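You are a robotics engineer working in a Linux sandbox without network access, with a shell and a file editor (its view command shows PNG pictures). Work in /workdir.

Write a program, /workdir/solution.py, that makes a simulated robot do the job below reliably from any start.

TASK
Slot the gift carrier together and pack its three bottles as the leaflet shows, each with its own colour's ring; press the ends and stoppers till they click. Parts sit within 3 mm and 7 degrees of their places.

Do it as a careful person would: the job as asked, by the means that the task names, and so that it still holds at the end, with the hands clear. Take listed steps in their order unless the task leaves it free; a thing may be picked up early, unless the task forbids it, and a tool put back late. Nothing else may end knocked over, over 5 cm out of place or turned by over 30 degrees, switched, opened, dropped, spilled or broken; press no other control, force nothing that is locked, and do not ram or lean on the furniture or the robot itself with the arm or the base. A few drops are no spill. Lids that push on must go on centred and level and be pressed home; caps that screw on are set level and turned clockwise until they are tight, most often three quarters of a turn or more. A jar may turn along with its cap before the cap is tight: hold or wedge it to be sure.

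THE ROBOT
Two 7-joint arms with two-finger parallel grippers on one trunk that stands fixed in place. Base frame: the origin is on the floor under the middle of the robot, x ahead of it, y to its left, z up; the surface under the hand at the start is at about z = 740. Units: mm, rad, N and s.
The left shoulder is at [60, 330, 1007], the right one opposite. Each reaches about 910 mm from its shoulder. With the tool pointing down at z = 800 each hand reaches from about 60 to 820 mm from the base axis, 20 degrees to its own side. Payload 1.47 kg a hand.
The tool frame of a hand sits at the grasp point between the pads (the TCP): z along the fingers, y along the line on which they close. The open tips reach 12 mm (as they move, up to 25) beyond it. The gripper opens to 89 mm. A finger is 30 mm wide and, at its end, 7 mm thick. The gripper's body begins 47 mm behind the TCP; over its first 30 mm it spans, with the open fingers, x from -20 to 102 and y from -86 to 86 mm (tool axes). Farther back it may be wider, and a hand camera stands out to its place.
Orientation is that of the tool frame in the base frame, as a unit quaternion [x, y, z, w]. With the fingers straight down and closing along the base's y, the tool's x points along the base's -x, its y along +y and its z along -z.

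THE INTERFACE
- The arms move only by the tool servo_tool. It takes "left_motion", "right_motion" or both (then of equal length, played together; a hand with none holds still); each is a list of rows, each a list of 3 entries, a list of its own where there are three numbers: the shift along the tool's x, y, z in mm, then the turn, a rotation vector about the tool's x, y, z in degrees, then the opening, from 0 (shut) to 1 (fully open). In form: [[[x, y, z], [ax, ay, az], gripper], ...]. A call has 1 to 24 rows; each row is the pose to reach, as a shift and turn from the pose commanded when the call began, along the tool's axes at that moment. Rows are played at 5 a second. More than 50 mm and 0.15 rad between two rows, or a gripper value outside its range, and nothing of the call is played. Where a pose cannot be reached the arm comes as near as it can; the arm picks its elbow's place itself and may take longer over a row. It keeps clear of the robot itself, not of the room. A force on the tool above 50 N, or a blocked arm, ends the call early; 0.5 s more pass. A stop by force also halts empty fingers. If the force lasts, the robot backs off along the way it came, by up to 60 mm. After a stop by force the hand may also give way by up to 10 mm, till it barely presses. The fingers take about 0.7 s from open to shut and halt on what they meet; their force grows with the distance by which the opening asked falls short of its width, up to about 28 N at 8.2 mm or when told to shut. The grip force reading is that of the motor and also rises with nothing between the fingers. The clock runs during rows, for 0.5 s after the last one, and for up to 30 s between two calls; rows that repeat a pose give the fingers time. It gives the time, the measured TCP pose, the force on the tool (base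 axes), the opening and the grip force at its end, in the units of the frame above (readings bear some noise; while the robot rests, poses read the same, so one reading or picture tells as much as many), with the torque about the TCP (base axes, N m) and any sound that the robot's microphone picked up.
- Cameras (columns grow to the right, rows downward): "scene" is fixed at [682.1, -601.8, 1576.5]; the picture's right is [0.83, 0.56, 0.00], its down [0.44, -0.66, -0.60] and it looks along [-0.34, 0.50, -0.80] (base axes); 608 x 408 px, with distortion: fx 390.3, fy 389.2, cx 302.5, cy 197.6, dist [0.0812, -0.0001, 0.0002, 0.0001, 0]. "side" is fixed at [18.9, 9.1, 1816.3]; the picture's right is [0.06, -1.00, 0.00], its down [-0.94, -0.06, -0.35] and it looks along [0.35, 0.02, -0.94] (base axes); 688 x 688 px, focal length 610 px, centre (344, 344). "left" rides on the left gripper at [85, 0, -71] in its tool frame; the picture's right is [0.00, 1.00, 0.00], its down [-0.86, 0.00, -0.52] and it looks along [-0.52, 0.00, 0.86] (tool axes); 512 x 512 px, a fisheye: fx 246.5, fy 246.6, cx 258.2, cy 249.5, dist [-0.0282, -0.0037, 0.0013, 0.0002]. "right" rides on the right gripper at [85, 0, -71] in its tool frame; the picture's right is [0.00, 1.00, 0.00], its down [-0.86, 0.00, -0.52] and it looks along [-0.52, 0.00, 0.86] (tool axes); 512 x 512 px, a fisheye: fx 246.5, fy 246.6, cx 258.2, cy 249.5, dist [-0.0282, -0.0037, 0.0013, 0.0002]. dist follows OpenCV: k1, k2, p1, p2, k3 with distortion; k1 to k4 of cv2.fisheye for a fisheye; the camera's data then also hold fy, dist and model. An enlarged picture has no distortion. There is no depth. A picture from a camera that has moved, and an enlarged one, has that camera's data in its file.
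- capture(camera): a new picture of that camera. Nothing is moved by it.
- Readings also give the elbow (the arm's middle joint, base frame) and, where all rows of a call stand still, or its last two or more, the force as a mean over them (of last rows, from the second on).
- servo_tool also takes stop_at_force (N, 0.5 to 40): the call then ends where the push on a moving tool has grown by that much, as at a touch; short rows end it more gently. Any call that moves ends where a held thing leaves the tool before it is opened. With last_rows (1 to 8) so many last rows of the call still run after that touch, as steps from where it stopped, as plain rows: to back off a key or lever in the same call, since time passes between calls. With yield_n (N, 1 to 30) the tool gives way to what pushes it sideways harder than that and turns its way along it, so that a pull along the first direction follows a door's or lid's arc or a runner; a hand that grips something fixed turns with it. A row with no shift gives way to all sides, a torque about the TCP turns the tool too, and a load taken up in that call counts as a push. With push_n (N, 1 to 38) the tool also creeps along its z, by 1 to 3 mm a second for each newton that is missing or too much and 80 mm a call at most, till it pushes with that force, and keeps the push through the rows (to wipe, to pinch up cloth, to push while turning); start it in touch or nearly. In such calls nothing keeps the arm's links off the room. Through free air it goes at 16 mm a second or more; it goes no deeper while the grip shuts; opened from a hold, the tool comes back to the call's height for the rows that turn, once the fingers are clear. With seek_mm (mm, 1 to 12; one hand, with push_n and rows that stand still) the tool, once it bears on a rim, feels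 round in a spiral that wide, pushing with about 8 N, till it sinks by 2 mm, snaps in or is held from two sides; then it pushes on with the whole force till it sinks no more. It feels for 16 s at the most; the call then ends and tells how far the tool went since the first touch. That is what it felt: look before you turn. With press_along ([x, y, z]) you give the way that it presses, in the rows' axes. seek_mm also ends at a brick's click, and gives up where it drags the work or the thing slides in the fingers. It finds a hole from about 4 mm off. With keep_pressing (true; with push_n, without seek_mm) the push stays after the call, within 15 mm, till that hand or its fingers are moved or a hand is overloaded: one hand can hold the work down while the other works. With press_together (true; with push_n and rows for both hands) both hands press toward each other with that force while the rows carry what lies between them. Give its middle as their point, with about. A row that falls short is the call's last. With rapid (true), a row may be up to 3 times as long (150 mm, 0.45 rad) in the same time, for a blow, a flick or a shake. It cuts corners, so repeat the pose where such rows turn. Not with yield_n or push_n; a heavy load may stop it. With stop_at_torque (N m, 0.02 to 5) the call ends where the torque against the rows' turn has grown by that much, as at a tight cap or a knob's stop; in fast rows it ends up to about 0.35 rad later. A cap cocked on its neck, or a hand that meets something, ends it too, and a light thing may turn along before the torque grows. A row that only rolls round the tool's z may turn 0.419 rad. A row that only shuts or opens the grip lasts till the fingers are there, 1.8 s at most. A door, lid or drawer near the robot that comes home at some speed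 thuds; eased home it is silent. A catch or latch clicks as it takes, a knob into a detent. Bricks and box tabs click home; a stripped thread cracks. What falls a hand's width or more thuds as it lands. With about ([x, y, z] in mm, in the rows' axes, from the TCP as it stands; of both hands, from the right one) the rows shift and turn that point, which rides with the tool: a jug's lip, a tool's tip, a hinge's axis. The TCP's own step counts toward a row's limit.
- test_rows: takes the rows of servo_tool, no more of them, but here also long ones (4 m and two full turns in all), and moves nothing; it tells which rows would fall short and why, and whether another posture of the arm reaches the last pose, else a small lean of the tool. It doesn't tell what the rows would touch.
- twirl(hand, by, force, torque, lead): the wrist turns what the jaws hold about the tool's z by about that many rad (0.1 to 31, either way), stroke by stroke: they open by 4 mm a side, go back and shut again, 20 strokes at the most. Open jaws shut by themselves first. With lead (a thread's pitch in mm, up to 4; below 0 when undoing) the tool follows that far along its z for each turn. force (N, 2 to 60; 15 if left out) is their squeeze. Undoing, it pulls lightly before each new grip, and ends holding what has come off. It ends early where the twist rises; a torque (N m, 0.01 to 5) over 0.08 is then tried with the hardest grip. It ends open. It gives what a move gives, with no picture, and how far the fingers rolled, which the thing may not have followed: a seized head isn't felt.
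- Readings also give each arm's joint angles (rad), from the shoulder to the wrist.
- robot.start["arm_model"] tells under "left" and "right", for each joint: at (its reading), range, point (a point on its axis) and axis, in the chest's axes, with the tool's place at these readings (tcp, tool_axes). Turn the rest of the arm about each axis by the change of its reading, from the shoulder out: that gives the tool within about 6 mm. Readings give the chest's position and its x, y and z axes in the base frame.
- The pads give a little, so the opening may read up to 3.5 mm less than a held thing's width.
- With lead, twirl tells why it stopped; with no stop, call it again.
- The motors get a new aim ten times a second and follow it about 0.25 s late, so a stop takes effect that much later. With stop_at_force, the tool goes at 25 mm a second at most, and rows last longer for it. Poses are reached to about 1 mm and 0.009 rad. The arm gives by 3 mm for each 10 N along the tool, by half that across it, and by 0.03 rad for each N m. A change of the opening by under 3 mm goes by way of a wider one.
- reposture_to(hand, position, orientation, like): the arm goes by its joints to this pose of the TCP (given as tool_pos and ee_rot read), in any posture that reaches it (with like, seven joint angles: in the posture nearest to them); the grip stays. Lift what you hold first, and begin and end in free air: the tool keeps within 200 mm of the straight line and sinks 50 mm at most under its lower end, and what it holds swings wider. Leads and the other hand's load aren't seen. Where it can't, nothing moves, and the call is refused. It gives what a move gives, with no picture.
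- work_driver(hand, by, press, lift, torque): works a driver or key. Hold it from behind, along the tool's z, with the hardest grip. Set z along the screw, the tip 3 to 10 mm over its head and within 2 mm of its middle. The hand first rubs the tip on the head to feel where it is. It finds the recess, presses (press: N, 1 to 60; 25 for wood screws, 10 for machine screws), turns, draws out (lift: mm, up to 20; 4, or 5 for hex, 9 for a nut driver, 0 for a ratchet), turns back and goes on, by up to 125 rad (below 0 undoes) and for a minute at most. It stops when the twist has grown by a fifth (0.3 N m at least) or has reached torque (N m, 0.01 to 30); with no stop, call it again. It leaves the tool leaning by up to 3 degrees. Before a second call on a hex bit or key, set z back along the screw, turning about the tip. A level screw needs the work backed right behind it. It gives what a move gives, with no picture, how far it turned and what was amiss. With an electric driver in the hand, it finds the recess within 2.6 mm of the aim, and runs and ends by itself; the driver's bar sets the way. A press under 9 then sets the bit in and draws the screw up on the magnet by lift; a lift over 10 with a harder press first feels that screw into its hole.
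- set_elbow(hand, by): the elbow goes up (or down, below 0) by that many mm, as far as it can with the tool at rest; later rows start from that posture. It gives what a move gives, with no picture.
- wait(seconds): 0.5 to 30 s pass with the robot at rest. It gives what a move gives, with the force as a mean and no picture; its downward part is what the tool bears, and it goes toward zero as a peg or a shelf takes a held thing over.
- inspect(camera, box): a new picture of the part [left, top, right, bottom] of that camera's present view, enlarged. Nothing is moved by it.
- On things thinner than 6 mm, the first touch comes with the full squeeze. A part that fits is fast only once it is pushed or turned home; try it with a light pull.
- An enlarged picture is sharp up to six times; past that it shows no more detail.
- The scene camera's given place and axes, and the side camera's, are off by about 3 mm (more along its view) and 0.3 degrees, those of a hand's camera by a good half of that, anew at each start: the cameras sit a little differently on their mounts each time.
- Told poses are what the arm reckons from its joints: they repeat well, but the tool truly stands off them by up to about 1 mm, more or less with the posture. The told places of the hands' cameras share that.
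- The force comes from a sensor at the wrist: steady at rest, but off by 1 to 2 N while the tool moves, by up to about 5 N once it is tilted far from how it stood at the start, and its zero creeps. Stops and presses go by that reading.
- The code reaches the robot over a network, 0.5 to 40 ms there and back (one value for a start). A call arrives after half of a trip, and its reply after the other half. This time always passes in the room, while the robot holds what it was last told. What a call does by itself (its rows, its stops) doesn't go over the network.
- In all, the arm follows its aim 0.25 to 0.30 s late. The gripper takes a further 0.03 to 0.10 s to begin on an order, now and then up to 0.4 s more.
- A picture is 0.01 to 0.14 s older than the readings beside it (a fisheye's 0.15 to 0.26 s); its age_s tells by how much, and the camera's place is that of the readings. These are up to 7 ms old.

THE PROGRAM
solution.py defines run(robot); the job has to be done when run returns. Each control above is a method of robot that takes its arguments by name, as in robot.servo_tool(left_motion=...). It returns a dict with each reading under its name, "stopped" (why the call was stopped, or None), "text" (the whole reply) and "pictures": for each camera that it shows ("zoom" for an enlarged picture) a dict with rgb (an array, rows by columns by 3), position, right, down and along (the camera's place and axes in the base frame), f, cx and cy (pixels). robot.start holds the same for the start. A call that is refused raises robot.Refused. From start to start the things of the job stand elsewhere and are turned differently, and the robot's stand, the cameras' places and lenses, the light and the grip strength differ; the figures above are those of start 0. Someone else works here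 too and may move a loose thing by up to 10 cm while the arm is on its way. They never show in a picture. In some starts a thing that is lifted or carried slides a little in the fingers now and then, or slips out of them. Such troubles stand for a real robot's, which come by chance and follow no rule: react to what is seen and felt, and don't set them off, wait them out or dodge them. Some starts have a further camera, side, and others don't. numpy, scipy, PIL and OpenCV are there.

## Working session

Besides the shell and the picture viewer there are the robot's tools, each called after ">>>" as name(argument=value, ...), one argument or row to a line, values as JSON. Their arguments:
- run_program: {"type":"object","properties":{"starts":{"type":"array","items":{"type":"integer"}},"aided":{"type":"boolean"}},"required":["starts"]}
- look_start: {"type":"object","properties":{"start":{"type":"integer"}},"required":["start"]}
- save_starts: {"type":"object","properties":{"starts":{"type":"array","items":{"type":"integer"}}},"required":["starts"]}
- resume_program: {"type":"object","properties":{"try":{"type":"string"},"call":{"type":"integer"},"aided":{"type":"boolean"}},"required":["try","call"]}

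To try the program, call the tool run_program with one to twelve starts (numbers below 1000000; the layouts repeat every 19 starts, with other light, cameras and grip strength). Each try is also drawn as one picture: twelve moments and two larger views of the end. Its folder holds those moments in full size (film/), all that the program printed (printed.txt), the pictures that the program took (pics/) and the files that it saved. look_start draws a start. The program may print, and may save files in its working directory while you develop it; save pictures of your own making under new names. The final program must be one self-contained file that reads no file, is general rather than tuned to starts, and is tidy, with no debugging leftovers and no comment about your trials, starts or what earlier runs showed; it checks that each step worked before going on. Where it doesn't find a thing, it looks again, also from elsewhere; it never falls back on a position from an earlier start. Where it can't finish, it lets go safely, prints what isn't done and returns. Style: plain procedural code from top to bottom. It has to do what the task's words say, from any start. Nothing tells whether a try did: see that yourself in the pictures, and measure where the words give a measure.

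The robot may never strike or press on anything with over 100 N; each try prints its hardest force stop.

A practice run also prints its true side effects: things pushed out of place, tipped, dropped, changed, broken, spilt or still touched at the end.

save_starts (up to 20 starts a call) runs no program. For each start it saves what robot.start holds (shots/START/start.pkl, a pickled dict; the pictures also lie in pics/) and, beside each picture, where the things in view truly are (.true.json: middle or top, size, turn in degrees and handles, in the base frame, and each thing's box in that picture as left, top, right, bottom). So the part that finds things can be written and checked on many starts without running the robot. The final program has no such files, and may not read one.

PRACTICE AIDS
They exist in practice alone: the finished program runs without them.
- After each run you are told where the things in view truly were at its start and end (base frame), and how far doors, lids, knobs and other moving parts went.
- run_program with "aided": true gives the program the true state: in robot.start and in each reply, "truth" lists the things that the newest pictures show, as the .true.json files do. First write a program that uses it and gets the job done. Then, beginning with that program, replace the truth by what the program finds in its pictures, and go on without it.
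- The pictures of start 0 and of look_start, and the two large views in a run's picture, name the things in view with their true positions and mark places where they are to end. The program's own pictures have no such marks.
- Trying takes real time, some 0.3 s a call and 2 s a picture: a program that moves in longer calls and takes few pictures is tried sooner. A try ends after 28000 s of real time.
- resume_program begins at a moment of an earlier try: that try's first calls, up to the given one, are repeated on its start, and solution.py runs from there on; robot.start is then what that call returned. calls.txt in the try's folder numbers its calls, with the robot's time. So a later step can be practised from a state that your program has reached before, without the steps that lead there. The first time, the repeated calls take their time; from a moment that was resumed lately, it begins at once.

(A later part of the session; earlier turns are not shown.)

```bash
cd /workdir && cat src/d_plan.py
```

```text
# ---------------------------------------------------------------- room to move
# The room is a map of heights. Copy n of it has everything grown by n cells.

MAP_CORNER, MAP_SIZE = np.array([-200.0, -1000.0]), (750, 1000)
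SKINS = {kind: surface_points(shape["solids"], 1.4) for kind, shape in SHAPES.items()}
LOADS = {kind: surface_points(shape["solids"], 12.0) for kind, shape in SHAPES.items()}
CRUISE = 915.0
FINGERS_DOWN = np.diag([1.0, -1.0, -1.0, 1.0])


def map_cells(points):
    return tuple(np.clip(np.round((points[..., :2] - MAP_CORNER) / GRID).astype(int), 0, np.array(MAP_SIZE) - 1).T)


def room_maps(cell, without=()):
    heights = np.full(MAP_SIZE, cell["unseen"], np.float32)
    for thing in cell["things"]:
        if thing["state"] != "held" and not any(thing is other for other in without):
            points = carry(thing["pose"], SKINS[thing["kind"]])
            np.maximum.at(heights, map_cells(points), points[:, 2].astype(np.float32))
    back, left = map_cells(cell["table"][[1, 3]])
    heights[back:], heights[:, left:] = 3000, 3000
    for shoulder in SHOULDER.values():
        cv2.circle(heights, [int(index) for index in map_cells(shoulder)[::-1]], int(95 / GRID), 1150, -1)
    maps = [heights]
    for level in range(12):
        grown = cv2.dilate(maps[-1], cv2.getStructuringElement((cv2.MORPH_RECT, cv2.MORPH_CROSS)[level % 2], (3, 3)))
        maps.append(grown + np.float32(GRID / 4) * (grown > TRAY_FLOOR + 2))
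    return np.array(maps)


def clearance(maps, points):
    rows, columns = map_cells(points)
    return GRID * ((points[:, 2] > maps[:, rows, columns]).all(1).sum() - 1)


@lru_cache(None)
def hand_points(*widths):
    solids = [hand_solids(width) for width in widths]
    points = np.concatenate([surface_points(solids[0][:6], 9.0)]
                            + [surface_points(each[[6, 7, 11, 12]], 4.0) for each in solids]
                            + [surface_points(each[[8, 9, 10, 13, 14, 15]], 8.0) for each in solids])
    return points[(points[:, 2] > -112) | (np.abs(points[:, 0]) > 30)]


def tool_over(point, heading, tilt=0.0):
    """The tool with its camera toward the heading and its fingers leaning that way by the tilt."""
    return standing(*point, heading) @ turn(y=-tilt) @ FINGERS_DOWN


def bearing_from(hand, point):
    return np.degrees(np.arctan2(*(point[:2] - SHOULDER[hand][:2])[::-1]))


def arm_joints(hand, tool):
    """The wrist, the elbow at its highest, and how much farther the arm could stretch."""
    shoulder, fingers = SHOULDER[hand], tool[:3, 2]
    flange = tool[:3, 3] - 247 * fingers
    outward = (flange - shoulder) * [1, 1, 0]
    wrist = flange - 76 * unit(outward - outward @ fingers * fingers)
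    span, line = np.linalg.norm(wrist - shoulder), unit(wrist - shoulder)
    along = (297.7 ** 2 - 351.2 ** 2 + span ** 2) / (2 * span)
    elbow = shoulder + along * line + np.sqrt(max(297.7 ** 2 - along ** 2, 0)) * unit(UP - line[2] * line)
    folded = min((wrist - shoulder) @ unit(outward) - 110, span - 120,
                 np.linalg.norm((flange - shoulder * [1, -1, 1])[:2]) - 270)
    return wrist, elbow, min(649 - span, folded)


def arm_points(hand, tool):
    wrist, elbow, _ = arm_joints(hand, tool)
    angles = np.arange(12) * np.pi / 6
    sleeve = [(42 * np.cos(angle), 42 * np.sin(angle), z) for z in (-150, -200, -250) for angle in angles]
    outer = unit(np.cross(UP, wrist - SHOULDER[hand])) * OUTWARD[hand]
    parts, asides = np.meshgrid(np.linspace(0, 0.8, 10), [-55, -20, 20, 55, 90, 120])
    drops = np.where(np.abs(asides) < 30, 55, 35)
    forearm = wrist + parts[..., None] * (elbow - wrist) + asides[..., None] * outer - drops[..., None] * UP
    points = np.concatenate([carry(tool, sleeve), forearm.reshape(-1, 3)])
    return points[np.linalg.norm((points - SHOULDER[hand])[:, :2], axis=1) > 130]


def height_needed(maps, hand, tool, points):
    """How high the tool must be to pass here, with these points that ride with it."""
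    points = np.concatenate([carry(tool, points), arm_points(hand, tool)])
    return tool[2, 3] + (maps[-1][map_cells(points)] + 14 - points[:, 2]).max()


def at_height(pose, height):
    return shift(z=height - pose[2, 3]) @ pose


def station_cost(maps, hand, tool, points):
    """How awkward it is to hold the tool there; infinite where it cannot be."""
    wrist, elbow, spare = arm_joints(hand, tool)
    roll = abs(wrap(yaw_of(tool) - bearing_from(hand, tool[:3, 3] - 247 * tool[:3, 2])))
    if spare < 14 or roll > 152:
        return np.inf
    room, arm_room = clearance(maps, carry(tool, points)), clearance(maps, arm_points(hand, tool))
    if room < 2 or arm_room < 6:
        return np.inf
    bend = np.degrees(np.arccos(unit(wrist - elbow) @ tool[:3, 2]))
    crossing = max(0.0, -OUTWARD[hand] * tool[1, 3]) / 250
    return 10 / room + 30 / arm_room + 40 / spare + (roll / 150) ** 4 + max(0.0, 28 - bend) / 8 + crossing


def route(maps, hand, start, goal, points, roll=None, least=5):
    """Poses that lead from start to goal, over everything and round the shoulder; None if there are none."""
    ends = []
    for pose in (start, goal):
        bearing = bearing_from(hand, pose[:3, 3])
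        ends.append(np.r_[bearing, np.linalg.norm((pose[:3, 3] - SHOULDER[hand])[:2]), pose[2, 3],
                          wrap(yaw_of(pose) - bearing), untwist(turn(z=-yaw_of(pose)) @ pose @ FINGERS_DOWN)[3:]])
    if roll is not None:
        ends[0][3] = roll + wrap(ends[0][3] - roll)
    change = ends[1] - ends[0]
    best = np.inf, None
    for pull, lateness in product((0, 70, -70, 150, -150, 250), (1, 3, 1 / 3)):
        length = np.linalg.norm((goal - start)[:2, 3]) * 1.2 + 3 * abs(pull) + 4 * np.abs(change[3:]).max()
        poses = []
        for part in np.linspace(0, 1, int(length / 16) + 2):
            bearing, radius, height = ends[0][:3] + part * change[:3]
            turned = 1 - (1 - part) ** (1 / lateness) if lateness < 1 else part ** lateness
            radius -= pull * min(1.0, 4 * part, 4 * (1 - part))
            heading, *lean = ends[0][3:] + turned * change[3:]
            poses.append(standing(*SHOULDER[hand][:2], height, bearing) @ standing(radius, 0, 0, heading)
                         @ turn(*lean) @ FINGERS_DOWN)
        needs = np.array([max(pose[2, 3], height_needed(maps, hand, pose, points)) for pose in poses])
        needs = np.maximum(needs, np.maximum(np.r_[needs[1:], 0], np.r_[0, needs[:-1]]))
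        needs = np.minimum(np.maximum.accumulate(needs), np.maximum.accumulate(needs[::-1])[::-1])
        lowest = max(pose[2, 3] - carry(pose, points)[:, 2].min() for pose in (start, goal))
        for cruise in (CRUISE + lowest, CRUISE + lowest - 70, 0):
            raised = [at_height(pose, max(height, cruise)) for pose, height in zip(poses, needs)]
            spare = min(arm_joints(hand, pose)[2] for pose in raised)
            if spare > 20:
                break
        cost = 60 / spare + needs.max() / 200 + abs(pull) / 150 + 0.3 * (lateness != 1)
        if spare > least and cost < best[0]:
            best = cost, raised
        if spare > 40 and needs.max() < 1200:
            break
    return best[1]


# ---------------------------------------------------------------- grips and places
# A hold says how a thing sits in the fingers. A plan is a hold with a hand and its ways to pick and to put.

# For each kind: its width, the heights of the fingertips on it, and the places along it.
GRIPS = {"end": (9.0, [174.0], [0]), "side": (6.0, [24.0], [-23, -3]), "divider": (6.0, [24.0], [0]),
         "bottle": (26.0, [131.0], [0]), "ring": (46.0, [2.0, 7.5], [0]), "stopper": (27.5, [13.5], [0]),
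         "peg": (13.0, [23.0], [0]), "bar": (16.0, [2.0, 7.0], [0, -45, 45, -90, 90])}
# For each kind as it lies fallen: its width, the hand's heading, the fingertips' heights and their places.
FALLEN_GRIPS = {"end": (44.0, 90, [1.5, 3.5], [(0, -13), (0, 10), (0, -30)]),
                "side": (50.0, 0, [1.3, 2.8], [(60, 0), (-60, 0)]),
                "divider": (52.0, 0, [1.3, 2.8], [(36, 0), (-36, 0)]),
                "bar": (12.0, 0, [6.0, 9.0], [(0, 0), (50, 0), (-50, 0), (100, 0), (-100, 0)]),
                "bottle": (54.0, 90, [13.0], [(0, 0), (0, 20)]),
                "stopper": (17.6, 90, [6.0], [(0, 25.5)]), "peg": (6.0, 90, [2.0], [(0, 27)])}
# Further places on a fallen plate: good for moving it, but they leave no room for the other hand.
MOVING_SPOTS = {"end": [(0, -60), (0, -85)], "side": [(0, 0), (30, 0), (-30, 0), (88, 0), (-88, 0)],
                "divider": [(0, 0), (16, 0), (-16, 0)]}
TILTS = {0: 0.0, 14: 2.0, 27: 4.0, 38: 7.0, 50: 11.0, -14: 3.0, -27: 6.0}
# How far the bar's middle sticks out when its tip is clear of the carrier, and when the grip is changed.
BAR_CLEAR, BAR_HALFWAY = 234.0, 124.0


def grip_pose(kind, tips, along, tilt):
    """The tool in the thing's frame. A leaning finger's low corner stays near the same height."""
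    corner = np.sign(tilt) * min(10.0, abs(tilt) / 2) * (kind in ("ring", "stopper", "peg", "bar"))
    tips += (15.5 - abs(corner)) * np.sin(np.radians(abs(tilt))) * (corner != 0) * 0.8
    return tool_over((along, 0, tips), 0, tilt) @ shift(corner, 0, -finger_reach(GRIPS[kind][0]))


def lying_plate(thing):
    return fallen(thing) and thing["kind"] in MOVING_SPOTS


def lying_grips(kind, showing):
    """Grips across a fallen thing, with their costs. For just moving a plate, the hand may lean against it."""
    width, heading, heights, spots = FALLEN_GRIPS[kind]
    leans = [(0, 0)]
    if kind in MOVING_SPOTS and not showing:
        spots, leans = spots + MOVING_SPOTS[kind], list(product((0, 8, -8, 16, -16), (0, 16, -16)))
    for height, spot, flip, (roll, tilt) in product(heights, spots, (0, 180), leans):
        corner = shift(-15 * np.sign(tilt), -width / 2 * np.sign(roll))
        tips = tool_over((*spot, height), heading + flip) @ corner @ turn(x=roll) @ turn(y=tilt) @ inverse(corner)
        yield (inverse(LIES[kind]) @ tips @ shift(z=-finger_reach(width)),
               2 * (height - heights[0]) + np.hypot(*spot) / 50 + abs(roll) / 8 + abs(tilt) / 3)


def holds_for(kind, lying=False, alongs=None, showing=False):
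    if lying:
        width, turns, grips = FALLEN_GRIPS[kind][0], [0], sorted(lying_grips(kind, showing), key=lambda grip: grip[1])
    else:
        (width, heights, usual), turns = GRIPS[kind], range(0, 360, 15 if kind in ROUND else 180)
        grips = [(grip_pose(kind, height, along, tilt), 3 * (height - heights[0]) + TILTS[tilt] + abs(along) / 100)
                 for height, tilt, along in product(heights, TILTS, alongs or usual)]
    return [{"kind": kind, "width": width, "grip": grip, "turns": turns, "cost": cost} for grip, cost in grips]


def loaded_points(hold):
    return np.concatenate([hand_points(hold["width"])[::3], carry(inverse(hold["grip"]), LOADS[hold["kind"]])])


def rise_cost(maps, hand, tool, points):
    spare = arm_joints(hand, at_height(tool, max(tool[2, 3] + 40, height_needed(maps, hand, tool, points))))[2]
    return 15 / spare if spare > 8 else np.inf


def cheapest(options):
    return min(options, key=lambda option: option[0], default=(np.inf, None))


def best_pick(maps, hand, thing, hold):
    width, options = hold["width"], []
    load = hand_points(width) if thing["state"] == "shown" else loaded_points(hold)
    for angle in hold["turns"]:
        tool = thing["pose"] @ turn(z=angle) @ hold["grip"]
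        for gap, extra in ((16.0, 0.0), (8.0, 1.5)):
            cost = station_cost(maps, hand, tool, hand_points(width + gap, width)) + extra
            if cost < np.inf:
                options.append((cost + rise_cost(maps, hand, tool, load), {"turn": angle, "opening": width + gap}))
    return cheapest(options)


def sliding_cost(maps, hand, home, start, stop, grip, fingers):
    """How awkward it is to slide the bar along through the ends, between two distances from its home."""
    return max(station_cost(maps, hand, home @ shift(out) @ grip, fingers) for out in np.linspace(start, stop, 5))


def best_place(maps, hand, hold, place):
    """A place holds the thing's pose there, the gate's offset from that, and heights to let go at."""
    grip, fingers, load, options = hold["grip"], hand_points(hold["width"] + 7), loaded_points(hold), []
    for angle in hold["turns"]:
        seat = place["pose"] @ turn(z=angle)
        gate = shift(*(place["pose"][:3, :3] @ place["gate"])) @ seat
        for tail in place.get("tails", []):
            gate = seat @ shift(BAR_CLEAR * tail)
            cost = sliding_cost(maps, hand, seat, BAR_CLEAR * tail, BAR_HALFWAY * tail, grip, fingers)
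            if cost < np.inf and clearance(maps, carry(gate, LOADS["bar"])) >= 6:
                options.append((cost + rise_cost(maps, hand, gate @ grip, load), {"seat": seat, "gate": gate}))
        for drop in place["drops"]:
            cost = station_cost(maps, hand, shift(z=drop) @ seat @ grip, fingers) + (drop - place["drops"][0]) / 10
            if cost < np.inf:
                cost += rise_cost(maps, hand, gate @ grip, load) + place.get("shun", np.zeros(3)) @ (seat @ grip)[:3, 0]
                options.append((cost, {"seat": seat, "gate": gate, "drop": drop}))
    return cheapest(options)


def plan_move(cell, thing, place, helper=None):
    """The least awkward way to take the thing to the place, or None. A helper is a hand that holds it up."""
    if fallen(thing) and not fallen(place):
        leaning = lying_plate(thing) and thing["pose"][2, 1] < 0.985
        return None if leaning or "tails" in place else plan_handover(cell, thing, place)
    maps, options = room_maps(cell, [thing]), []
    pick_maps = room_maps(dict(cell, things=cell["things"] + [helper]), [thing]) if helper else maps
    place_maps = room_maps(cell, [thing] + place["beside"]) if place.get("beside") else maps
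    hands = [hand for hand in HANDS if not helper or hand != helper["hand"]]
    for hold, hand in product(holds_for(thing["kind"], fallen(thing), place.get("alongs")), hands):
        if any(option["cost"] < hold["cost"] + 3.5 for option in options):
            continue
        cost, take = best_pick(pick_maps, hand, thing, hold)
        if cost < np.inf:
            more, put = best_place(place_maps, hand, hold, place)
            failures = sum(plan["hand"] == hand and np.allclose(plan["grip"], hold["grip"]) for plan in cell["tried"])
            cost += hold["cost"] + more + 3 * max(0, failures - 1)
            if cost < np.inf:
                options.append(dict(hold, **take, **put, cost=cost, hand=hand))
    for plan in sorted(options, key=lambda option: option["cost"])[:8]:
        start = shift(z=30) @ thing["pose"] @ turn(z=plan["turn"]) @ plan["grip"]
        if route(maps, plan["hand"], start, plan["gate"] @ plan["grip"], loaded_points(plan), least=11):
            return plan
    return None


def showing_poses(maps, hand, hold):
    """Where a hand may be ready with a fallen thing, fingers down, and then show it upright to the other hand."""
    facing, load, options = turn(z=90 - 90 * OUTWARD[hand]), loaded_points(hold), []
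    for x, y in product((390, 470), (0, 70, -70)):
        ready, shown = facing @ turn(x=90) @ hold["grip"], facing @ hold["grip"]
        ready[:3, 3], shown[:3, 3] = (x, y + 250 * OUTWARD[hand], CRUISE), (x, y, CRUISE)
        swing = [ready @ twist(part * untwist(inverse(ready) @ shown)) for part in np.linspace(0, 1, 7)]
        height = max(CRUISE + 30, max(height_needed(maps, hand, pose, load) for pose in swing) + 10)
        ready, shown = at_height(ready, height), at_height(shown, height)
        options.append((station_cost(maps, hand, ready, load) + height / 60 + abs(y) / 100, ready, shown))
    return [poses for cost, *poses in sorted(options, key=lambda option: option[0])[:3] if cost < np.inf]


def plan_handover(cell, thing, place):
    """A plan for the hand that takes over a fallen thing, with the plan for its helper in it; or None."""
    maps, options = room_maps(cell, [thing]), []
    for hand, hold in product(HANDS, holds_for(thing["kind"], True, showing=True)):
        cost, take = best_pick(maps, hand, thing, hold)
        if cost < np.inf:
            options.append(dict(hold, **take, cost=hold["cost"] + cost, hand=hand))
    for first in sorted(options, key=lambda option: option["cost"]):
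        for ready, shown in showing_poses(maps, first["hand"], first):
            upright = dict(thing, pose=shown @ inverse(first["grip"]), state="shown")
            world = dict(cell, things=[upright if other is thing else other for other in cell["things"]])
            plan = plan_move(world, upright, place, dict(new_thing("hand", None, shown), hand=first["hand"]))
            if plan:
                return dict(plan, cost=plan["cost"] + first["cost"], helper=dict(first, ready=ready, shown=shown))
    return None


def plan_turning(cell, ring):
    """The best upright hold on a ring, with each hand's swing from fingers down to facing the other; or None."""
    maps, options, swings = room_maps(cell, [ring]), [], {}
    for hand, hold in product(HANDS, holds_for("ring")):
        if hold["grip"][2, 2] < -0.999:
            cost, take = best_pick(maps, hand, ring, hold)
            options += [(hold["cost"] + cost, dict(hold, **take, hand=hand))] if take else []
    plan = cheapest(options)[1]
    if not plan:
        return None
    for hand, outward in OUTWARD.items():
        down = tool_over((0, 0, 0), -90 * outward * (hand == plan["hand"]))
        swings[hand] = [shift(430, (250 - 160 * part) * outward) @ turn(x=-90 * outward * part) @ down
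                        for part in np.linspace(0, 1, 7)]
    height = max(height_needed(maps, hand, pose, hand_points(64.0)) for hand in HANDS for pose in swings[hand])
    lift = shift(z=max(CRUISE + 30, height + 10))
    return dict(plan, swings={hand: [lift @ pose for pose in swings[hand]] for hand in HANDS})


def sticks_out(bar, home):
    return carry(inverse(home) @ bar["pose"], (0, 0, 6))[0]


def plan_regrip(cell, bar, home):
    """The best hold on the bar as it is in an end's hole, for sliding it half-way or from there home; or None."""
    maps, out, options = room_maps(cell, [bar]), sticks_out(bar, home), []
    outside = abs(out) > BAR_HALFWAY + 4
    alongs = [0, 30 * np.sign(out)] if outside else [-70, -62, -54, 54, 62, 70]
    for hand, hold, angle in product(HANDS, holds_for("bar", alongs=alongs), (0, 180)):
        grip = turn(z=angle) @ hold["grip"]
        blind = 2.0 * (grip[0, 0] * grip[0, 3] < 0)
        cost = hold["cost"] + blind + station_cost(maps, hand, bar["pose"] @ grip, hand_points(30.0, 16.0))
        if cost < cheapest(options)[0]:
            cost += sliding_cost(maps, hand, home, out, BAR_HALFWAY * np.sign(out) * outside, grip, hand_points(23.0))
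        if cost < cheapest(options)[0]:
            options.append((cost, dict(hold, grip=grip, turn=0, opening=30.0, hand=hand)))
    return cheapest(options)[1]


def can_take(cell, thing):
    maps, holds = room_maps(cell, [thing]), holds_for(thing["kind"], fallen(thing))
    return any(best_pick(maps, hand, thing, hold)[0] < np.inf for hold, hand in product(holds, HANDS))


def can_place(cell, kind, place):
    maps = room_maps(cell, place.get("beside", []))
    hands = HANDS[:1] if kind in ("end", "divider") else HANDS
    return any(best_place(maps, hand, hold, place)[0] < np.inf
               for hold, hand in product(holds_for(kind, False, place.get("alongs")), hands))


def room_on_ground(cell, maps, kind, pose):
    """The room round such a thing if it lay there; below zero where it could not."""
    points = carry(pose, LOADS[kind])
    ground = points[:, 2].min()
    points = points[points[:, 2] < ground + 30] * [1, 1, 0] + (ground + 2.5) * UP
    near, _, right, _ = cell["table"]
    if points[:, 0].min() < near + 8 or points[:, 1].min() < right + 8 or maps[0][map_cells(points)].min() < ground - 3:
        return -GRID
    return clearance(maps, points)


def distance_to_carrier(floor, points):
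    return np.linalg.norm(np.maximum(np.abs(carry(inverse(floor["pose"]), points)[:, :2]) - [112, 46], 0), axis=1).min()


def free_spots(cell, thing, floors):
    """Poses in which to set the thing down as it is (the bar flat), away from the carrier, the handiest first."""
    kind, maps, spots = thing["kind"], room_maps(cell, [thing]), []
    near, _, right, left = cell["table"]
    lie = LIES[kind] if fallen(thing) and kind != "bar" else np.eye(4)
    apart = 130 if kind == "bottle" else 75
    corners = [max(near + 40, 280), right + 40, 0], [720, left - 130, 360]
    for x, y, yaw in np.random.default_rng(0).uniform(*corners, (5000, 3)):
        pose = standing(x, y, ground_under(cell["things"], (x, y, 0)), yaw) @ lie
        room = room_on_ground(cell, maps, kind, pose)
        if room >= 16 and all(distance_to_carrier(floor, carry(pose, LOADS[kind])) > apart for floor in floors):
            spots.append((np.hypot(x - 480, 0.6 * y) + 12 * (24 - room), pose))
    chosen = []
    for _, pose in sorted(spots, key=lambda spot: spot[0]):
        if len(chosen) < 30 and all(np.linalg.norm((pose - other)[:2, 3]) > 35 for other in chosen):
            chosen.append(pose)
    return chosen


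def poses_behind(thing, forward, opening, aside):
    """Tool poses with the fingertips just behind the thing, that far beside its middle; each with its cost."""
    middle, across = middle_of(thing)[0], np.cross(UP, forward)
    skin = carry(thing["pose"], SKINS[thing["kind"]]) - middle
    aside *= np.ptp(skin @ across)
    lane = skin[np.abs(skin @ across - aside) < 12]
    rear = lane[lane @ forward < (lane @ forward).min() + 6]
    edge = middle + aside * across + forward * (rear @ forward).min() + UP * rear[:, 2].max()
    for side, tilt, depth in product(range(0, 360, 180 if opening else 45), TILTS, (9, 6.5, 4, 2.5)):
        tool = tool_over((0, 0, 0), np.degrees(np.arctan2(forward[1], forward[0])) + side, tilt)
        points = carry(tool, hand_points(opening))
        low = points[points[:, 2] < points[:, 2].min() + 1].mean(0)
        front = ((points - low)[points[:, 2] < low[2] + depth] @ forward).max()
        cost = TILTS[tilt] + 20 / depth + {0: 0, 90: 1}.get(side % 180, 3)
        yield cost, shift(*edge - low - depth * UP - (front + 7) * forward) @ tool


def plan_push(cell, thing, way, aside=0.0):
    """The hand that best pushes a low thing along the way, its opening, its pose behind the thing, and the way."""
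    maps, with_thing, options = room_maps(cell, [thing]), room_maps(cell), []
    opening, stages = 50.0 * (thing["kind"] == "floor"), spaced(0.1, 1, 15 / np.linalg.norm(way))
    for (cost, tool), hand in product(poses_behind(thing, unit(way), opening, aside), HANDS):
        if cost < cheapest(options)[0]:
            cost += station_cost(with_thing, hand, tool, hand_points(opening))
        if cost < cheapest(options)[0]:
            cost += max(station_cost(maps, hand, shift(*(way + 7 * unit(way)) * part) @ tool, hand_points(opening))
                        for part in stages)
        if cost < cheapest(options)[0]:
            options.append((cost, (hand, opening, tool, way)))
    return cheapest(options)[1]


def lying_after(maps, thing, way):
    """The thing as it would lie after sliding along the way: leaning as before, or flat if that is lower."""
    lie, moved = LIES[thing["kind"]] if fallen(thing) else np.eye(4), shift(*way) @ thing["pose"]
    frame, options = moved @ inverse(lie), []
    for pose in (moved, standing(*frame[:3, 3], yaw_of(frame)) @ lie):
        points = carry(pose, SKINS[thing["kind"]])
        rise = (maps[0][map_cells(0.87 * points + 0.13 * points.mean(0))] - points[:, 2]).max()
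        options.append((points[:, 2].mean() + rise, dict(thing, pose=shift(z=rise) @ pose)))
    return cheapest(options)[1]


def plan_freeing(cell, thing):
    """The best push that gets a low thing out to where the fingers can take it; or None."""
    maps, points, options = room_maps(cell, [thing]), carry(thing["pose"], SKINS[thing["kind"]][::5]), []
    rest = dict(cell, things=[other for other in cell["things"] if other is not thing])
    (near, _, right, _), floor = cell["table"], of_kind(cell["things"], "floor")[0]
    for length, angle in product((20, 35, 55, 80, 110, 150), range(0, 360, 30)):
        way = length * turn(z=yaw_of(thing["pose"]) + angle)[:3, 0]
        caught = [(points[:, 2] + 3 < maps[0][map_cells(points + part * way)]).mean()
                  for part in spaced(0, 1, 4 / length)]
        if max(caught) < caught[0] + 0.004 and ((points + way)[:, :2].min(0) > [near + 10, right + 10]).all():
            later = lying_after(maps, thing, way)
            cost = ((length / 40 if can_take(rest, later) else 9 - length / 80) + 1.5 * (angle % 90 > 0)
                    + np.ptp(outline_of(later)[:, 2]) / 15 - min(50, distance_to_carrier(floor, points + way)) / 25)
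            options += [(cost + 8 * abs(aside), way, aside) for aside in (0.0, 0.33, -0.33)]
    plans = (plan_push(cell, thing, way, aside) for _, way, aside in sorted(options, key=lambda option: option[0]))
    return next((plan for plan in plans if plan), None)


def carrier_steps():
    """Kind, colour and pose on the floor of each part, in the leaflet's order."""
    cells = dict(zip(BOTTLE_ORDER, (62.4, 0.0, -62.4)))
    outer_first = sorted(cells, key=lambda colour: -abs(cells[colour]))
    return ([("end", "light", standing(x, 0, 5, 90)) for x in (94.5, -94.5)]
            + [("side", "light", standing(0, y, 23.5)) for y in (31, -31)]
            + [("divider", "dark", standing(x, 0, 33.5, 90)) for x in (31.25, -31.25)]
            + [("bottle", colour, standing(cells[colour], 0, 16)) for colour in outer_first]
            + [("ring", colour, standing(cells[colour], 0, 124)) for colour in cells]
            + [("stopper", "dark", standing(x, 0, 154)) for x in cells.values()]
            + [("bar", "dark", standing(0, 0, 192))]
            + [("peg", "green", standing(x, 0, 186)) for x in (106.6, -106.6)])


def place_on_carrier(things, kind, seat):
    floor = of_kind(things, "floor")[0]["pose"]
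    inward = inverse(seat)[:3, :3] @ [-np.sign(seat[0, 3]), 0, 0]
    place = {"pose": floor @ seat, "gate": np.array([0.0, 0.0, 35.0]), "drops": [0.0]}
    if kind == "end":
        place["gate"] = 14 * inward + 50 * UP
    if kind == "side":
        place["gate"] = np.array([0.0, 16 * np.sign(seat[1, 3]), 76.0])
    if kind == "divider":
        ends = [end for end in of_kind(things, "end") if end["state"] == "set"]
        place.update(gate=31 * inward + 62 * UP, beside=ends)
    if kind == "bottle":
        place["gate"] = 30 * inward + 95 * UP
    if kind == "ring":
        place.update(gate=8 * inward + 65 * UP, drops=[5.0, 12.0, 20.0])
    if kind == "bar":
        place.update(tails=[1, -1], alongs=[0, -30, 30], drops=[])
    if kind == "peg":
        place.update(gate=45 * UP - 8 * inward, drops=[9.0, 11.5], shun=floor[:3, :3] @ inward)
    return place


def plan_step(cell, kind, colour, seat):
    """The best plan for a step, and the loose thing that it takes."""
    place = place_on_carrier(cell["things"], kind, seat)
    loose = [thing for thing in of_kind(cell["things"], kind, colour) if thing["state"] == "loose"]
    plans = [(plan_move(cell, thing, place), thing) for thing in loose]
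    return min(plans, key=lambda option: option[0]["cost"] if option[0] else np.inf, default=(None, None))


def rehearse(cell):
    """Goes through the rest of the job in thought. Yields each step that has no plan: its world, thing and place."""
    world = dict(cell, things=[dict(thing, real=thing) for thing in cell["things"]])
    for kind, colour, seat in cell["steps"]:
        plan, thing = plan_step(world, kind, colour, seat)
        place = place_on_carrier(world["things"], kind, seat)
        if thing and not plan:
            yield world, thing, place
        if thing:
            thing.update(pose=place["pose"], state="set")
```

```bash
cd /workdir && cat src/f_work.py
```

```text
# ---------------------------------------------------------------- keeping track

def built_parts(cell):
    return of_kind(cell["things"], "floor") + [thing for thing in cell["things"] if thing["state"] == "set"]


def forget(cell, thing):
    cell["things"][:] = [other for other in cell["things"] if other is not thing]


def sighted(cell, group, views, spread, least=0.6, frame=None):
    """Measures the group, if the views show it near where it is believed to be."""
    before = [thing["pose"] for thing in group]
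    met = measure(group, views, cell["things"], spread, frame)
    share = max(colour_share(thing, views, cell["things"]) for thing in group)
    log(f'   see v{views[-1]["n"]}', group[0]["kind"], len(group), f'met {met:.2f} share {share:.2f}', at(group[0]), untwist(inverse(before[0]) @ group[0]["pose"]).round(1), told(cell, group[0]))  #dev
    shot(cell, views[-1])  #dev
    if met > least and (share > 0.3 or met > 0.85):
        return True
    for thing, pose in zip(group, before):
        thing["pose"] = pose
    return False


def sight_thing(cell, thing, views, spread, least=0.6):
    """Measures a single thing; one that has fallen, leans or is held up may be askew as well."""
    kind = thing["kind"]
    if fallen(thing) or thing["pose"][2, 2] < 0.998:
        rolling = 1 + 3 * (kind in ("peg", "stopper")) * np.eye(6)[5]
        return sighted(cell, [thing], views, spread * ASKEW * rolling, least - 0.15, shift(*middle_of(thing)[0]))
    askew = 1.0 if thing["state"] == "shown" else 0.1
    turning = askew, askew + 0.2 * (kind == "bar"), 0.05 if kind in ROUND else spread / 2
    return sighted(cell, [thing], views, (spread, spread, 1.0, *turning), least - 0.2 * face_down(thing))


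def in_sight(cell, thing, views):
    shown = sum(len(edge_samples(thing, view, cell["things"])) for view in views)
    return shown > max(40, 0.25 * len(SHAPES[thing["kind"]]["edges"]))


def find_again(cell, thing, guesses=()):
    """Looks for a thing that is not where it was, and for any near it that have gone too; True if all are found."""
    x, y, _ = middle_of(thing)[0]
    forget(cell, thing)
    find_carrier(cell)
    cell["unseen"] = 900.0
    views = look_down_at(cell, max(x, 435) + 75, y + 60) + look_down_at(cell, min(x, 590) - 15, y - 60)
    for other in [other for other in cell["things"] if other["kind"] in GRIPS and other["state"] == "loose"]:
        if np.linalg.norm(middle_of(other)[0][:2] - [x, y]) < 170 and in_sight(cell, other, views):
            if not sight_thing(cell, other, views, 2.5, 0.4):
                forget(cell, other)
    for guess in (new_thing(thing["kind"], thing["colour"], pose) for pose in guesses):
        if in_sight(cell, guess, views) and sighted(cell, [guess], views, (1.5, 1.5, 2.5, 0.3, 0.3, 0.6), 0.7):
            cell["things"].append(guess)
            break
    found = search_table(cell, views, lost=True)
    cell.update(unseen=TABLE, rearranged=True)
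    return found


def find_carrier(cell):
    """Looks for the floor, and what stands on it, round about where it was; gives the views if it is found."""
    parts = built_parts(cell)
    before, others = parts[0]["pose"], [thing for thing in cell["things"] if thing["state"] == "loose"]
    x, y, _ = before[:3, 3]
    for hand in HANDS:
        if arm_joints(hand, at_height(cell["aim"][hand], 1060))[2] < 12:
            park(cell, hand)
    cell["unseen"] = 965.0
    views = look_down_at(cell, x + 30, y + 90) + look_down_at(cell, x + 30, y - 90)
    cell["unseen"] = TABLE
    if not views:
        return []
    places = search(views, "floor", "dark", [x - 140, x + 140, y - 140, y + 140], [TABLE], np.arange(0, 180, 3), 6)
    trials = []
    for pose in [before] + [pose for _, pose in places]:
        pose = standing(*pose[:3, 3], yaw_of(before) + wrap(yaw_of(pose) - yaw_of(before), 180))
        group = [dict(part, pose=pose @ inverse(before) @ part["pose"]) for part in parts]
        rest = [thing for thing in others if thing is not parts[0]]
        trials.append((measure(group, views, rest + group, (4, 4, 0.5, 0.1, 0.1, 2)), group))
    met, group = max(trials, key=lambda trial: trial[0])
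    log('  CARRIER', np.array([t[0] for t in trials]), at(group[0]))  #dev
    if met > 0.45:
        cell["rearranged"] |= np.linalg.norm((group[0]["pose"] - before)[:2, 3]) > 6
        for part, seen in zip(parts, group):
            part["pose"] = seen["pose"]
    return views if met > 0.45 else []


def sight_carrier(cell, view, spread):
    parts = built_parts(cell)
    floor = parts[0]["pose"]
    levelled = standing(*floor[:2, 3], (floor[2, 3] + TABLE) / 2, yaw_of(floor)) @ inverse(floor)
    for part in parts:
        part["pose"] = levelled @ part["pose"]
    return sighted(cell, parts, [view], (spread, spread, 0.5, 0.1, 0.1, spread / 2), 0.45)


def seen_in_seat(cell, part, views):
    """False if the views show the part's seat, but not the part in it."""
    pose = part["pose"]
    there = not in_sight(cell, part, views) or sighted(cell, [part], views, (0.6, 0.6, 0.6, 0.2, 0.2, 0.2), 0.3)
    part["pose"] = pose
    return there


# How far a held thing may have sunk; its spread sideways, downward and in its swing; how likely that is.
SLIDES = ((0, 0.6, 0.6, 0.4, 0.05), (0, 3.0, 3.0, 5.0, -0.02), (7, 0.6, 5.0, 3.0, 0.0), (19, 0.6, 5.0, 3.0, -0.02),
          (-7, 1.0, 4.0, 3.0, -0.03))


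def sight_held(cell, hand, view):
    """Measures how the held thing sits in the fingers; it may have slid or swung between them."""
    thing, trials = cell["held"][hand], []
    frame, edge_on = view["tool"] @ shift(z=10), thing["kind"] == "end" and not fallen(thing)
    for sunk, aside, down, swing, bonus in SLIDES[:2] if edge_on else SLIDES:
        thing["pose"] = shift(z=-sunk) @ view["tool"] @ inverse(thing["grip"])
        met = measure([thing], [view], cell["things"], (aside, 0.3, 0.3 if edge_on else down, 0.3, swing, 0.3), frame)
        trials.append((met + bonus, thing["pose"]))
    met, pose = max(trials, key=lambda trial: trial[0])
    log(f'   held v{view["n"]}', thing["kind"], np.array([t[0] for t in trials]), untwist(inverse(frame) @ pose @ thing["grip"] @ shift(z=10)).round(1), told(cell, dict(thing, pose=pose)))  #dev
    if met > 0.4:
        thing["grip"] = inverse(pose) @ view["tool"]
    follow_hand(cell, hand)
    shot(cell, view)  #dev


# ---------------------------------------------------------------- taking and letting go

def height_over_tips(thing, tool, width):
    tips = carry(tool, list(product((-8, 8), (-width / 2, width / 2), [finger_reach(width)])))
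    return outline_of(thing)[:, 2].max() - tips[:, 2].min()


def let_go(cell, hand, state, aside=np.zeros(3)):
    """Opens the fingers a little and draws them up off the thing."""
    thing = cell["held"][hand]
    cell["held"][hand], thing["state"] = None, state
    set_fingers(cell, hand, thing["width"] + (5.5 if thing["kind"] == "divider" else 7))
    clear = shift(z=height_over_tips(thing, cell["aim"][hand], thing["width"]) + 14) @ cell["aim"][hand]
    move(cell, hand, clear, clear, shift(*aside) @ clear, stride=12.0, rest=0)


def shut_on(cell, thing, plan, above):
    """Lowers the open fingers round the thing and shuts them; True if it is between them, else they go up again."""
    hand, width, pose = plan["hand"], plan["width"], thing["pose"] @ turn(z=plan["turn"])
    goal, thin = pose @ plan["grip"], lying_plate(thing)
    if move(cell, hand, above @ goal, goal @ shift(z=-3 * thin), stride=8.0, stop_at_force=7):
        if thin:
            move(cell, hand, goal @ shift(z=3), stride=1.5, stop_at_force=2.5)
        set_fingers(cell, hand, (width - 14) * thin)
        if holds_width(cell, hand, width):
            slack = untwist(inverse(goal) @ tool_pose(cell, hand)) * [1, 0, 1, 0, 1, 0]
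            cell["held"][hand], cell["clicked"] = thing, False
            thing.update(state="held", width=width, grip=plan["grip"] @ twist(slack), rested=pose)
            return True
    set_fingers(cell, hand, plan["opening"])
    move(cell, hand, above @ goal)
    return False


def grasp(cell, thing, plan):
    """Looks at the thing twice on the way down and shuts the fingers on it; True if it is between them."""
    hand, width, hold = plan["hand"], plan["width"], turn(z=plan["turn"]) @ plan["grip"]
    up = -(thing["pose"] @ hold)[:3, 2] if lying_plate(thing) else up_of(thing)
    above = shift(*up * (height_over_tips(thing, thing["pose"] @ hold, width) + 16))
    cell["opening"][hand] = plan["opening"]
    if not travel(cell, hand, above @ thing["pose"] @ hold, descend=False):
        return False
    views, there, long = [], True, thing["kind"] == "bar"
    for radius, spread in ((100, 2.5), (35 if thing["kind"] in ROUND else 60, 1.2)):
        if there and (not views or move(cell, hand, above @ thing["pose"] @ hold, rest=2)):
            spot = carry(thing["pose"] @ hold, (0, 0, finger_reach(width)))
            ends = [spot + above[:3, 3], [*spot[:2], outline_of(thing)[:, 2].min()]]
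            views.append(look(cell, hand, outline_of(thing) if long else np.r_[around(spot, radius), ends]))
            there = sight_thing(cell, thing, views, spread)
    if there and len(views) == 2 and measure([thing], views[1:], cell["things"], [0.1] * 6) > 0.45 + 0.3 * long:
        settle(thing, cell["things"], 0.5)
        if shut_on(cell, thing, plan, above):
            return True
    if thing["state"] == "loose":
        find_again(cell, thing)
    return False


def hand_over(cell, thing, plan):
    """The helper takes the fallen thing from above and shows it upright; True once the other hand has it."""
    first, helper, taken = plan["helper"], plan["helper"]["hand"], False
    if not (pick(cell, thing, first) and fly(cell, helper, first["ready"])):
        return False
    if move(cell, helper, first["shown"], rest=3) and still_held(cell, helper):
        in_the_way, rested = new_thing("hand", None, tool_pose(cell, helper)), thing["rested"]
        cell["things"].append(in_the_way)
        thing["state"], cell["parked"][helper] = "shown", True
        taken = grasp(cell, thing, plan)
        if taken:
            cell["held"][helper] = None
            set_fingers(cell, helper, first["width"] + 9)
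            move(cell, helper, cell["aim"][helper] @ shift(z=-70), stride=12.0)
        else:
            park(cell, plan["hand"])
        forget(cell, in_the_way)
        thing.update(state="held", rested=rested)
        cell["parked"][helper] = False
    move(cell, helper, first["ready"])
    if taken:
        park(cell, helper)
    return taken and still_held(cell, plan["hand"])


def pick(cell, thing, plan):
    """Takes the thing up as planned; True if the plan's hand holds it."""
    if "helper" in plan:
        return hand_over(cell, thing, plan)
    if not grasp(cell, thing, plan):
        return False
    move(cell, plan["hand"], shift(*28 * up_of(thing)) @ cell["aim"][plan["hand"]], stride=5.0, stop_at_force=20)
    devheld(cell, plan["hand"])  #dev
    return still_held(cell, plan["hand"])


def take_from_front(cell, hand, ring):
    """Takes a ring that the other hand holds out toward this one; True if the fingers have it."""
    plan = dict(holds_for("ring")[0], hand=hand, turn=0, opening=cell["opening"][hand])
    pose = cell["aim"][hand] @ inverse(plan["grip"])
    pose[:3, 3] = carry(ring["pose"], 12 * UP)
    upright = new_thing("ring", ring["colour"], pose)
    forget(cell, ring)
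    taken = (sighted(cell, [upright], [look(cell, hand, outline_of(upright))], (2.5, 2.5, 1.5, 0.4, 0.4, 0.05), 0.45)
             and shut_on(cell, upright, plan, shift(*25 * pose[:3, 2])))
    upright["rested"] = ring["rested"]
    cell["things"].append(upright if taken else ring)
    return taken


def turn_over(cell, ring, plan):
    """Passes a ring that lies face down from one hand to the other, front to front, so that its colour is on top."""
    giver, taker = plan["hand"], HANDS[plan["hand"] == "left"]
    giving, taking = plan["swings"][giver], plan["swings"][taker]
    if not (pick(cell, ring, plan) and fly(cell, giver, giving[0])):
        return
    cell["parked"][giver], cell["opening"][taker] = True, 64.0
    if move(cell, giver, *giving, giving[-1] @ shift(z=70)) and travel(cell, taker, taking[0]):
        if move(cell, taker, *taking, rest=3) and still_held(cell, giver) and take_from_front(cell, taker, ring):
            cell["held"][giver] = None
            set_fingers(cell, giver, 60.0)
        move(cell, taker, *taking[::-1], stride=15.0)
    move(cell, giver, *giving[::-1], stride=15.0)
    cell["parked"][giver] = False
    park(cell, taker if cell["held"][giver] else giver)


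# ---------------------------------------------------------------- fitting parts
# For each kind: how far above its seat it meets a rim, the force that seats it, and its mouth.
# A mouth is the play along and across it, the force that counts as a touch, and the depth that shows it is in.

FITS = {"end": (11.0, 16.0, (1.8, 0.6, 4.0, 2.8)), "side": (50.0, 11.0, (2.2, 2.2, 7.0, 6.0)),
        "divider": (40.0, 10.0, (2.2, 2.2, 6.0, 6.0)), "bottle": (69.5, 8.0, (1.8, 1.8, 4.0, 7.0)),
        "ring": (42.0, 3.0, (1.8, 1.8, 3.0, 6.0)), "stopper": (12.0, 16.0, (1.3, 1.3, 4.0, 2.8)),
        "peg": (16.0, 4.0, (1.0, 1.0, 3.0, 2.8))}
CLICKING = ("end", "stopper")


def feel_in(cell, hand, touch, tip, axes, mouth, tries, pushes=1):
    """Tries the likeliest spots for an opening until the tip goes in.

    At the tool pose touch, the tip (tool frame) is believed to be at the opening's rim.
    The axes are two directions across the opening and the way in. A tip that is partly in may get further pushes.
    """
    slack, (force, depth) = np.array(mouth[:2]), mouth[2:]
    offsets = np.stack(np.meshgrid(*[np.arange(-20, 21) / 4] * 2, indexing="ij"), -1)
    square = (offsets ** 2).sum(2)
    belief = np.exp(-square / 2 / 0.6 ** 2) + 0.04 * np.exp(-square / 2 / 1.8 ** 2)
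    middle, early = carry(touch, tip), 0
    for _ in range(tries):
        wanted = offsets.reshape(-1, 2)[gaussian_filter(belief, slack * 3, mode="constant").argmax()]
        move(cell, hand, shift(*np.r_[wanted, -3] @ axes) @ touch, stride=12.0)
        for _ in range(3):
            miss = wanted - axes[:2] @ (carry(tool_pose(cell, hand), tip) - middle)
            if (np.abs(miss) < np.maximum(0.3, slack * 0.4)).all():
                break
            move(cell, hand, shift(*miss @ axes[:2]) @ cell["aim"][hand])
        reached = np.r_[wanted, -3]
        for _ in range(pushes):
            way = shift(*(depth + 2.2 - reached[2]) * axes[2])
            move(cell, hand, way @ cell["aim"][hand], stride=2.0, stop_at_force=force)
            reached = axes @ (carry(tool_pose(cell, hand), tip) - middle)
            log('   feel', wanted, reached)  #dev
            if not 1.5 < reached[2] < depth:
                break
        if reached[2] > depth or cell["clicked"] or not still_held(cell, hand):
            return still_held(cell, hand)
        move(cell, hand, shift(*-(reached[2] + 3) * axes[2]) @ cell["aim"][hand], rest=0)
        early += reached[2] < -2.2
        if early > 1:
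            break
        belief *= 1 - 0.9 * np.clip(0.5 + (slack - np.abs(offsets - reached[:2])) / 0.8, 0, 1).prod(2)
    return False


def coax(cell, hand, down, force):
    """Works a part that has caught further in, with a steady push and a little swaying and rocking."""
    aim = cell["aim"][hand]
    poses = [aim @ shift(force / 5 * np.sin(angle), force / 8 * np.cos(angle)) @ turn(y=1.5 * np.sin(angle / 2))
             for angle in np.arange(1, 17) * np.pi / 2]
    play(cell, hand, poses + [aim] * 3, push_n=force, press_along=(down @ aim[:3, :3]).tolist())


def height_over(thing, home):
    return home[:3, 2] @ (thing["pose"] - home)[:3, 3]


def press_home(cell, hand, home, drop):
    """Takes a part that has entered its seat the rest of the way, but for the drop; True once it is there."""
    thing, down = cell["held"][hand], -home[:3, 2]
    kind, force = thing["kind"], FITS[thing["kind"]][1]
    way = height_over(thing, home) + (-drop if drop else 2.5 + force / 3)
    move(cell, hand, shift(*way * down) @ cell["aim"][hand], stride=4.0, stop_at_force=force)
    log('   home?', round(height_over(thing, home), 1), cell["clicked"])  #dev
    for force in (10, 14) if kind in ("side", "divider", "bottle") else ():
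        if height_over(thing, home) > 2.5 and still_held(cell, hand):
            coax(cell, hand, down, force)
            log('   COAXED', round(height_over(thing, home), 1))  #dev
    return cell["clicked"] or height_over(thing, home) < (1.5 if kind in CLICKING else drop + 2.2 if drop else 9.0)


def feel_length(cell, hand, ground):
    """Taps the held end on the ground, given as its pose there, to learn how far it has slid in the fingers."""
    end = cell["held"][hand]
    if move(cell, hand, shift(*(ground - end["pose"])[:2, 3]) @ cell["aim"][hand], stop_at_force=5):
        if not move(cell, hand, shift(z=-15) @ ground @ end["grip"], stride=3.0, stop_at_force=4):
            slid = outline_of(end)[:, 2].min() - ground[2, 3]
            log('   SLID', round(slid, 1))  #dev
            if abs(slid) > 1.5 and still_held(cell, hand):
                end["grip"] = shift(z=slid) @ end["grip"]
    move(cell, hand, shift(z=7) @ cell["aim"][hand])


def fit_part(cell, hand, anchor, seat, drop):
    """Lowers the held part into its seat on the anchor; True once it is time to let go."""
    thing = cell["held"][hand]
    height, _, mouth = FITS[thing["kind"]]
    for lead in (0.0, 0.0, 1.4, -1.4):
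        if thing["kind"] == "end":
            feel_length(cell, hand, anchor["pose"] @ shift(-14 * np.sign(seat[0, 3]), 0, height) @ seat)
        ready = anchor["pose"] @ seat @ shift(z=height + 7) @ thing["grip"]
        if not move(cell, hand, ready, stride=5.0, rest=2, stop_at_force=6):
            move(cell, hand, shift(z=7) @ cell["aim"][hand], rest=2)
        rim = around(carry(anchor["pose"] @ seat, height * UP), 65 if anchor["kind"] == "floor" else 30)
        view = look(cell, hand, np.r_[rim, outline_of(thing)])
        if not sight_carrier(cell, view, 1.0) and not sight_carrier(cell, look(cell, hand), 3.0):
            break
        if anchor["kind"] == "bottle":
            sighted(cell, [anchor], [view], (0.7, 0.7, 0.4, 0.5, 0.5, 0.05))
        if anchor["kind"] == "bar" and not sighted(cell, [anchor], [view], (1.0, 0.6, 0.5, 0.1, 0.2, 0.3), 0.5):
            break
        sight_held(cell, hand, view)
        home = anchor["pose"] @ seat
        tip, axes = inverse(thing["grip"])[:3, 3], (home[:3, :3] * [1, 1, -1]).T
        if feel_in(cell, hand, home @ shift(lead, 0, height) @ thing["grip"], tip, axes, mouth, 5):
            if press_home(cell, hand, home, drop):
                return True
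            move(cell, hand, shift(z=4) @ cell["aim"][hand])
            way_out = shift(z=height + 7 - height_over(thing, home)) @ cell["aim"][hand]
            if not move(cell, hand, way_out, stride=4.0, stop_at_force=3) and still_held(cell, hand):
                log('   STUCK')  #dev
                press_home(cell, hand, home, drop)
                return True
        if not still_held(cell, hand):
            break
    return False


def anchor_for(cell, kind, seat):
    """The part on which one of this kind is seated."""
    parts = of_kind(built_parts(cell), {"ring": "bottle", "stopper": "bottle", "peg": "bar"}.get(kind, "floor"))
    return min(parts, key=lambda part: abs(part["seat"][0, 3] - seat[0, 3]))


# ---------------------------------------------------------------- threading the bar
# Held by its middle, the bar goes half-way through the near end and is left to wedge in the hole.
# Then it is taken between the ends, close to its tip, and goes through the far end.

def tipping(home, out, share=1.0):
    """How a bar that sticks out that far turns about the near hole when it is let go."""
    hole = home @ shift(94.5 * np.sign(out), 0, 6)
    angle = np.interp(abs(out), [30, 31, 70, 92, 97], [0, -4, -5, -6.2, 6.2])
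    return hole @ turn(y=share * angle * np.sign(out)) @ inverse(hole)


def feel_for_hole(cell, hand, home, out):
    """Feels the held bar into the hole whose rim its tip meets when it sticks out that far."""
    grip, tail = cell["held"][hand]["grip"], np.sign(out)
    axes = np.array([home[:3, 1], home[:3, 2], -tail * home[:3, 0]])
    tip = carry(inverse(grip), (-120 * tail, 0, 6))
    return feel_in(cell, hand, home @ shift(out) @ grip, tip, axes, (1.8, 0.5, 3.0, 4.5), 8, 4)


def slide_bar(cell, hand, home, out):
    """Slides the held bar along till it sticks out that far; True if it does."""
    bar = cell["held"][hand]
    for _ in range(3):
        to_go = out - sticks_out(bar, home)
        if abs(to_go) > 0.3 and still_held(cell, hand):
            move(cell, hand, shift(*to_go * home[:3, 0]) @ cell["aim"][hand], stride=5.0, stop_at_force=4.5)
    return abs(out - sticks_out(bar, home)) < 2 and still_held(cell, hand)


def start_bar(cell, hand, seat, tail):
    """Looks at the carrier and the held bar, and feels its tip into the near end; True once it is in."""
    bar, floor = cell["held"][hand], of_kind(cell["things"], "floor")[0]
    for _ in range(3):
        if not fly(cell, hand, floor["pose"] @ seat @ shift(90 * tail, 0, 50) @ bar["grip"]):
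            break
        view = look(cell, hand)
        if not sight_carrier(cell, view, 2.5):
            break
        sight_held(cell, hand, view)
        home = floor["pose"] @ seat
        if not fly(cell, hand, home @ shift(BAR_CLEAR * tail) @ bar["grip"]):
            break
        sight_held(cell, hand, look(cell, hand))
        if still_held(cell, hand) and feel_for_hole(cell, hand, home, 219 * tail):
            return True
        if not slide_bar(cell, hand, home, BAR_CLEAR * tail):
            break
    return False


def advance_bar(cell, hand, home):
    """Slides the held bar half-way in, or from there on till it is centred, and lets go of it."""
    bar = cell["held"][hand]
    out = sticks_out(bar, home)
    tail, through = np.sign(out), abs(out) < 25
    if 25 <= abs(out) <= BAR_HALFWAY + 4:
        through = slide_bar(cell, hand, home, 35 * tail) and feel_for_hole(cell, hand, home, 30 * tail)
    slide_bar(cell, hand, home, 0.0 if through else BAR_HALFWAY * tail)
    out = sticks_out(bar, home)
    log('   bar out', round(out, 1), through)  #dev
    if still_held(cell, hand):
        move(cell, hand, tipping(home, out, 0.75) @ cell["aim"][hand], stop_at_force=5)
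    let_go(cell, hand, "set")
    bar["pose"] = tipping(home, out) @ home @ shift(out)


def sight_threaded(cell, bar, seat, views, least):
    """Measures how far the bar sticks out of the holes; True if the views show it in them."""
    home, trials = of_kind(cell["things"], "floor")[0]["pose"] @ seat, []
    believed = sticks_out(bar, home)
    for out in believed + np.arange(-30, 31, 6):
        bar["pose"], free = tipping(home, out) @ home @ shift(out), abs(out) > 30
        hole = bar["pose"] @ shift(94.5 * np.sign(out) - out, 0, 6)
        met = measure([bar], views, cell["things"], (2.0, 0.3, 0.3, 0.2, 0.05 + 0.15 * free, 0.1 + 1.5 * free), hole)
        trials.append((met - abs(out - believed) / 400, bar["pose"]))
    met, pose = max(trials, key=lambda trial: trial[0])
    bar["pose"] = pose if met > least else trials[5][1]
    log(f'   threaded v{views[-1]["n"]}', np.array([t[0] for t in trials]), at(bar), told(cell, bar)); shot(cell, views[-1])  #dev
    return met > least


def fit_bar(cell, hand, seat, tail):
    """Threads the held bar through both ends; True once it has been let go and is seen to lie centred."""
    bar, floor, above = cell["held"][hand], of_kind(cell["things"], "floor")[0], shift(z=42)
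    if not start_bar(cell, hand, seat, tail):
        return False
    bar["seat"] = seat
    for patience in np.linspace(0.6, 2.0, 7):
        if cell["held"][hand]:
            advance_bar(cell, hand, floor["pose"] @ seat)
        plan = plan_regrip(cell, bar, floor["pose"] @ seat)
        if not plan:
            break
        log('  REGRIP', brief(plan))  #dev
        hand, cell["opening"][plan["hand"]] = plan["hand"], plan["opening"]
        if not travel(cell, hand, above @ bar["pose"] @ plan["grip"]):
            continue
        view = look(cell, hand)
        if not (sight_carrier(cell, view, 1.0) and sight_threaded(cell, bar, seat, [view], 0.78)):
            if sight_threaded(cell, bar, seat, find_carrier(cell) or [view], 0.6):
                continue
            find_again(cell, bar)
            break
        home = floor["pose"] @ seat
        out = sticks_out(bar, home)
        log('   bar seen out', round(out, 2))  #dev
        if abs(out) < patience:
            return True
        if shut_on(cell, bar, plan, above):
            move(cell, hand, inverse(tipping(home, out)) @ cell["aim"][hand], stop_at_force=6)
    if cell["held"][hand]:
        advance_bar(cell, hand, floor["pose"] @ seat)
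    return False
```

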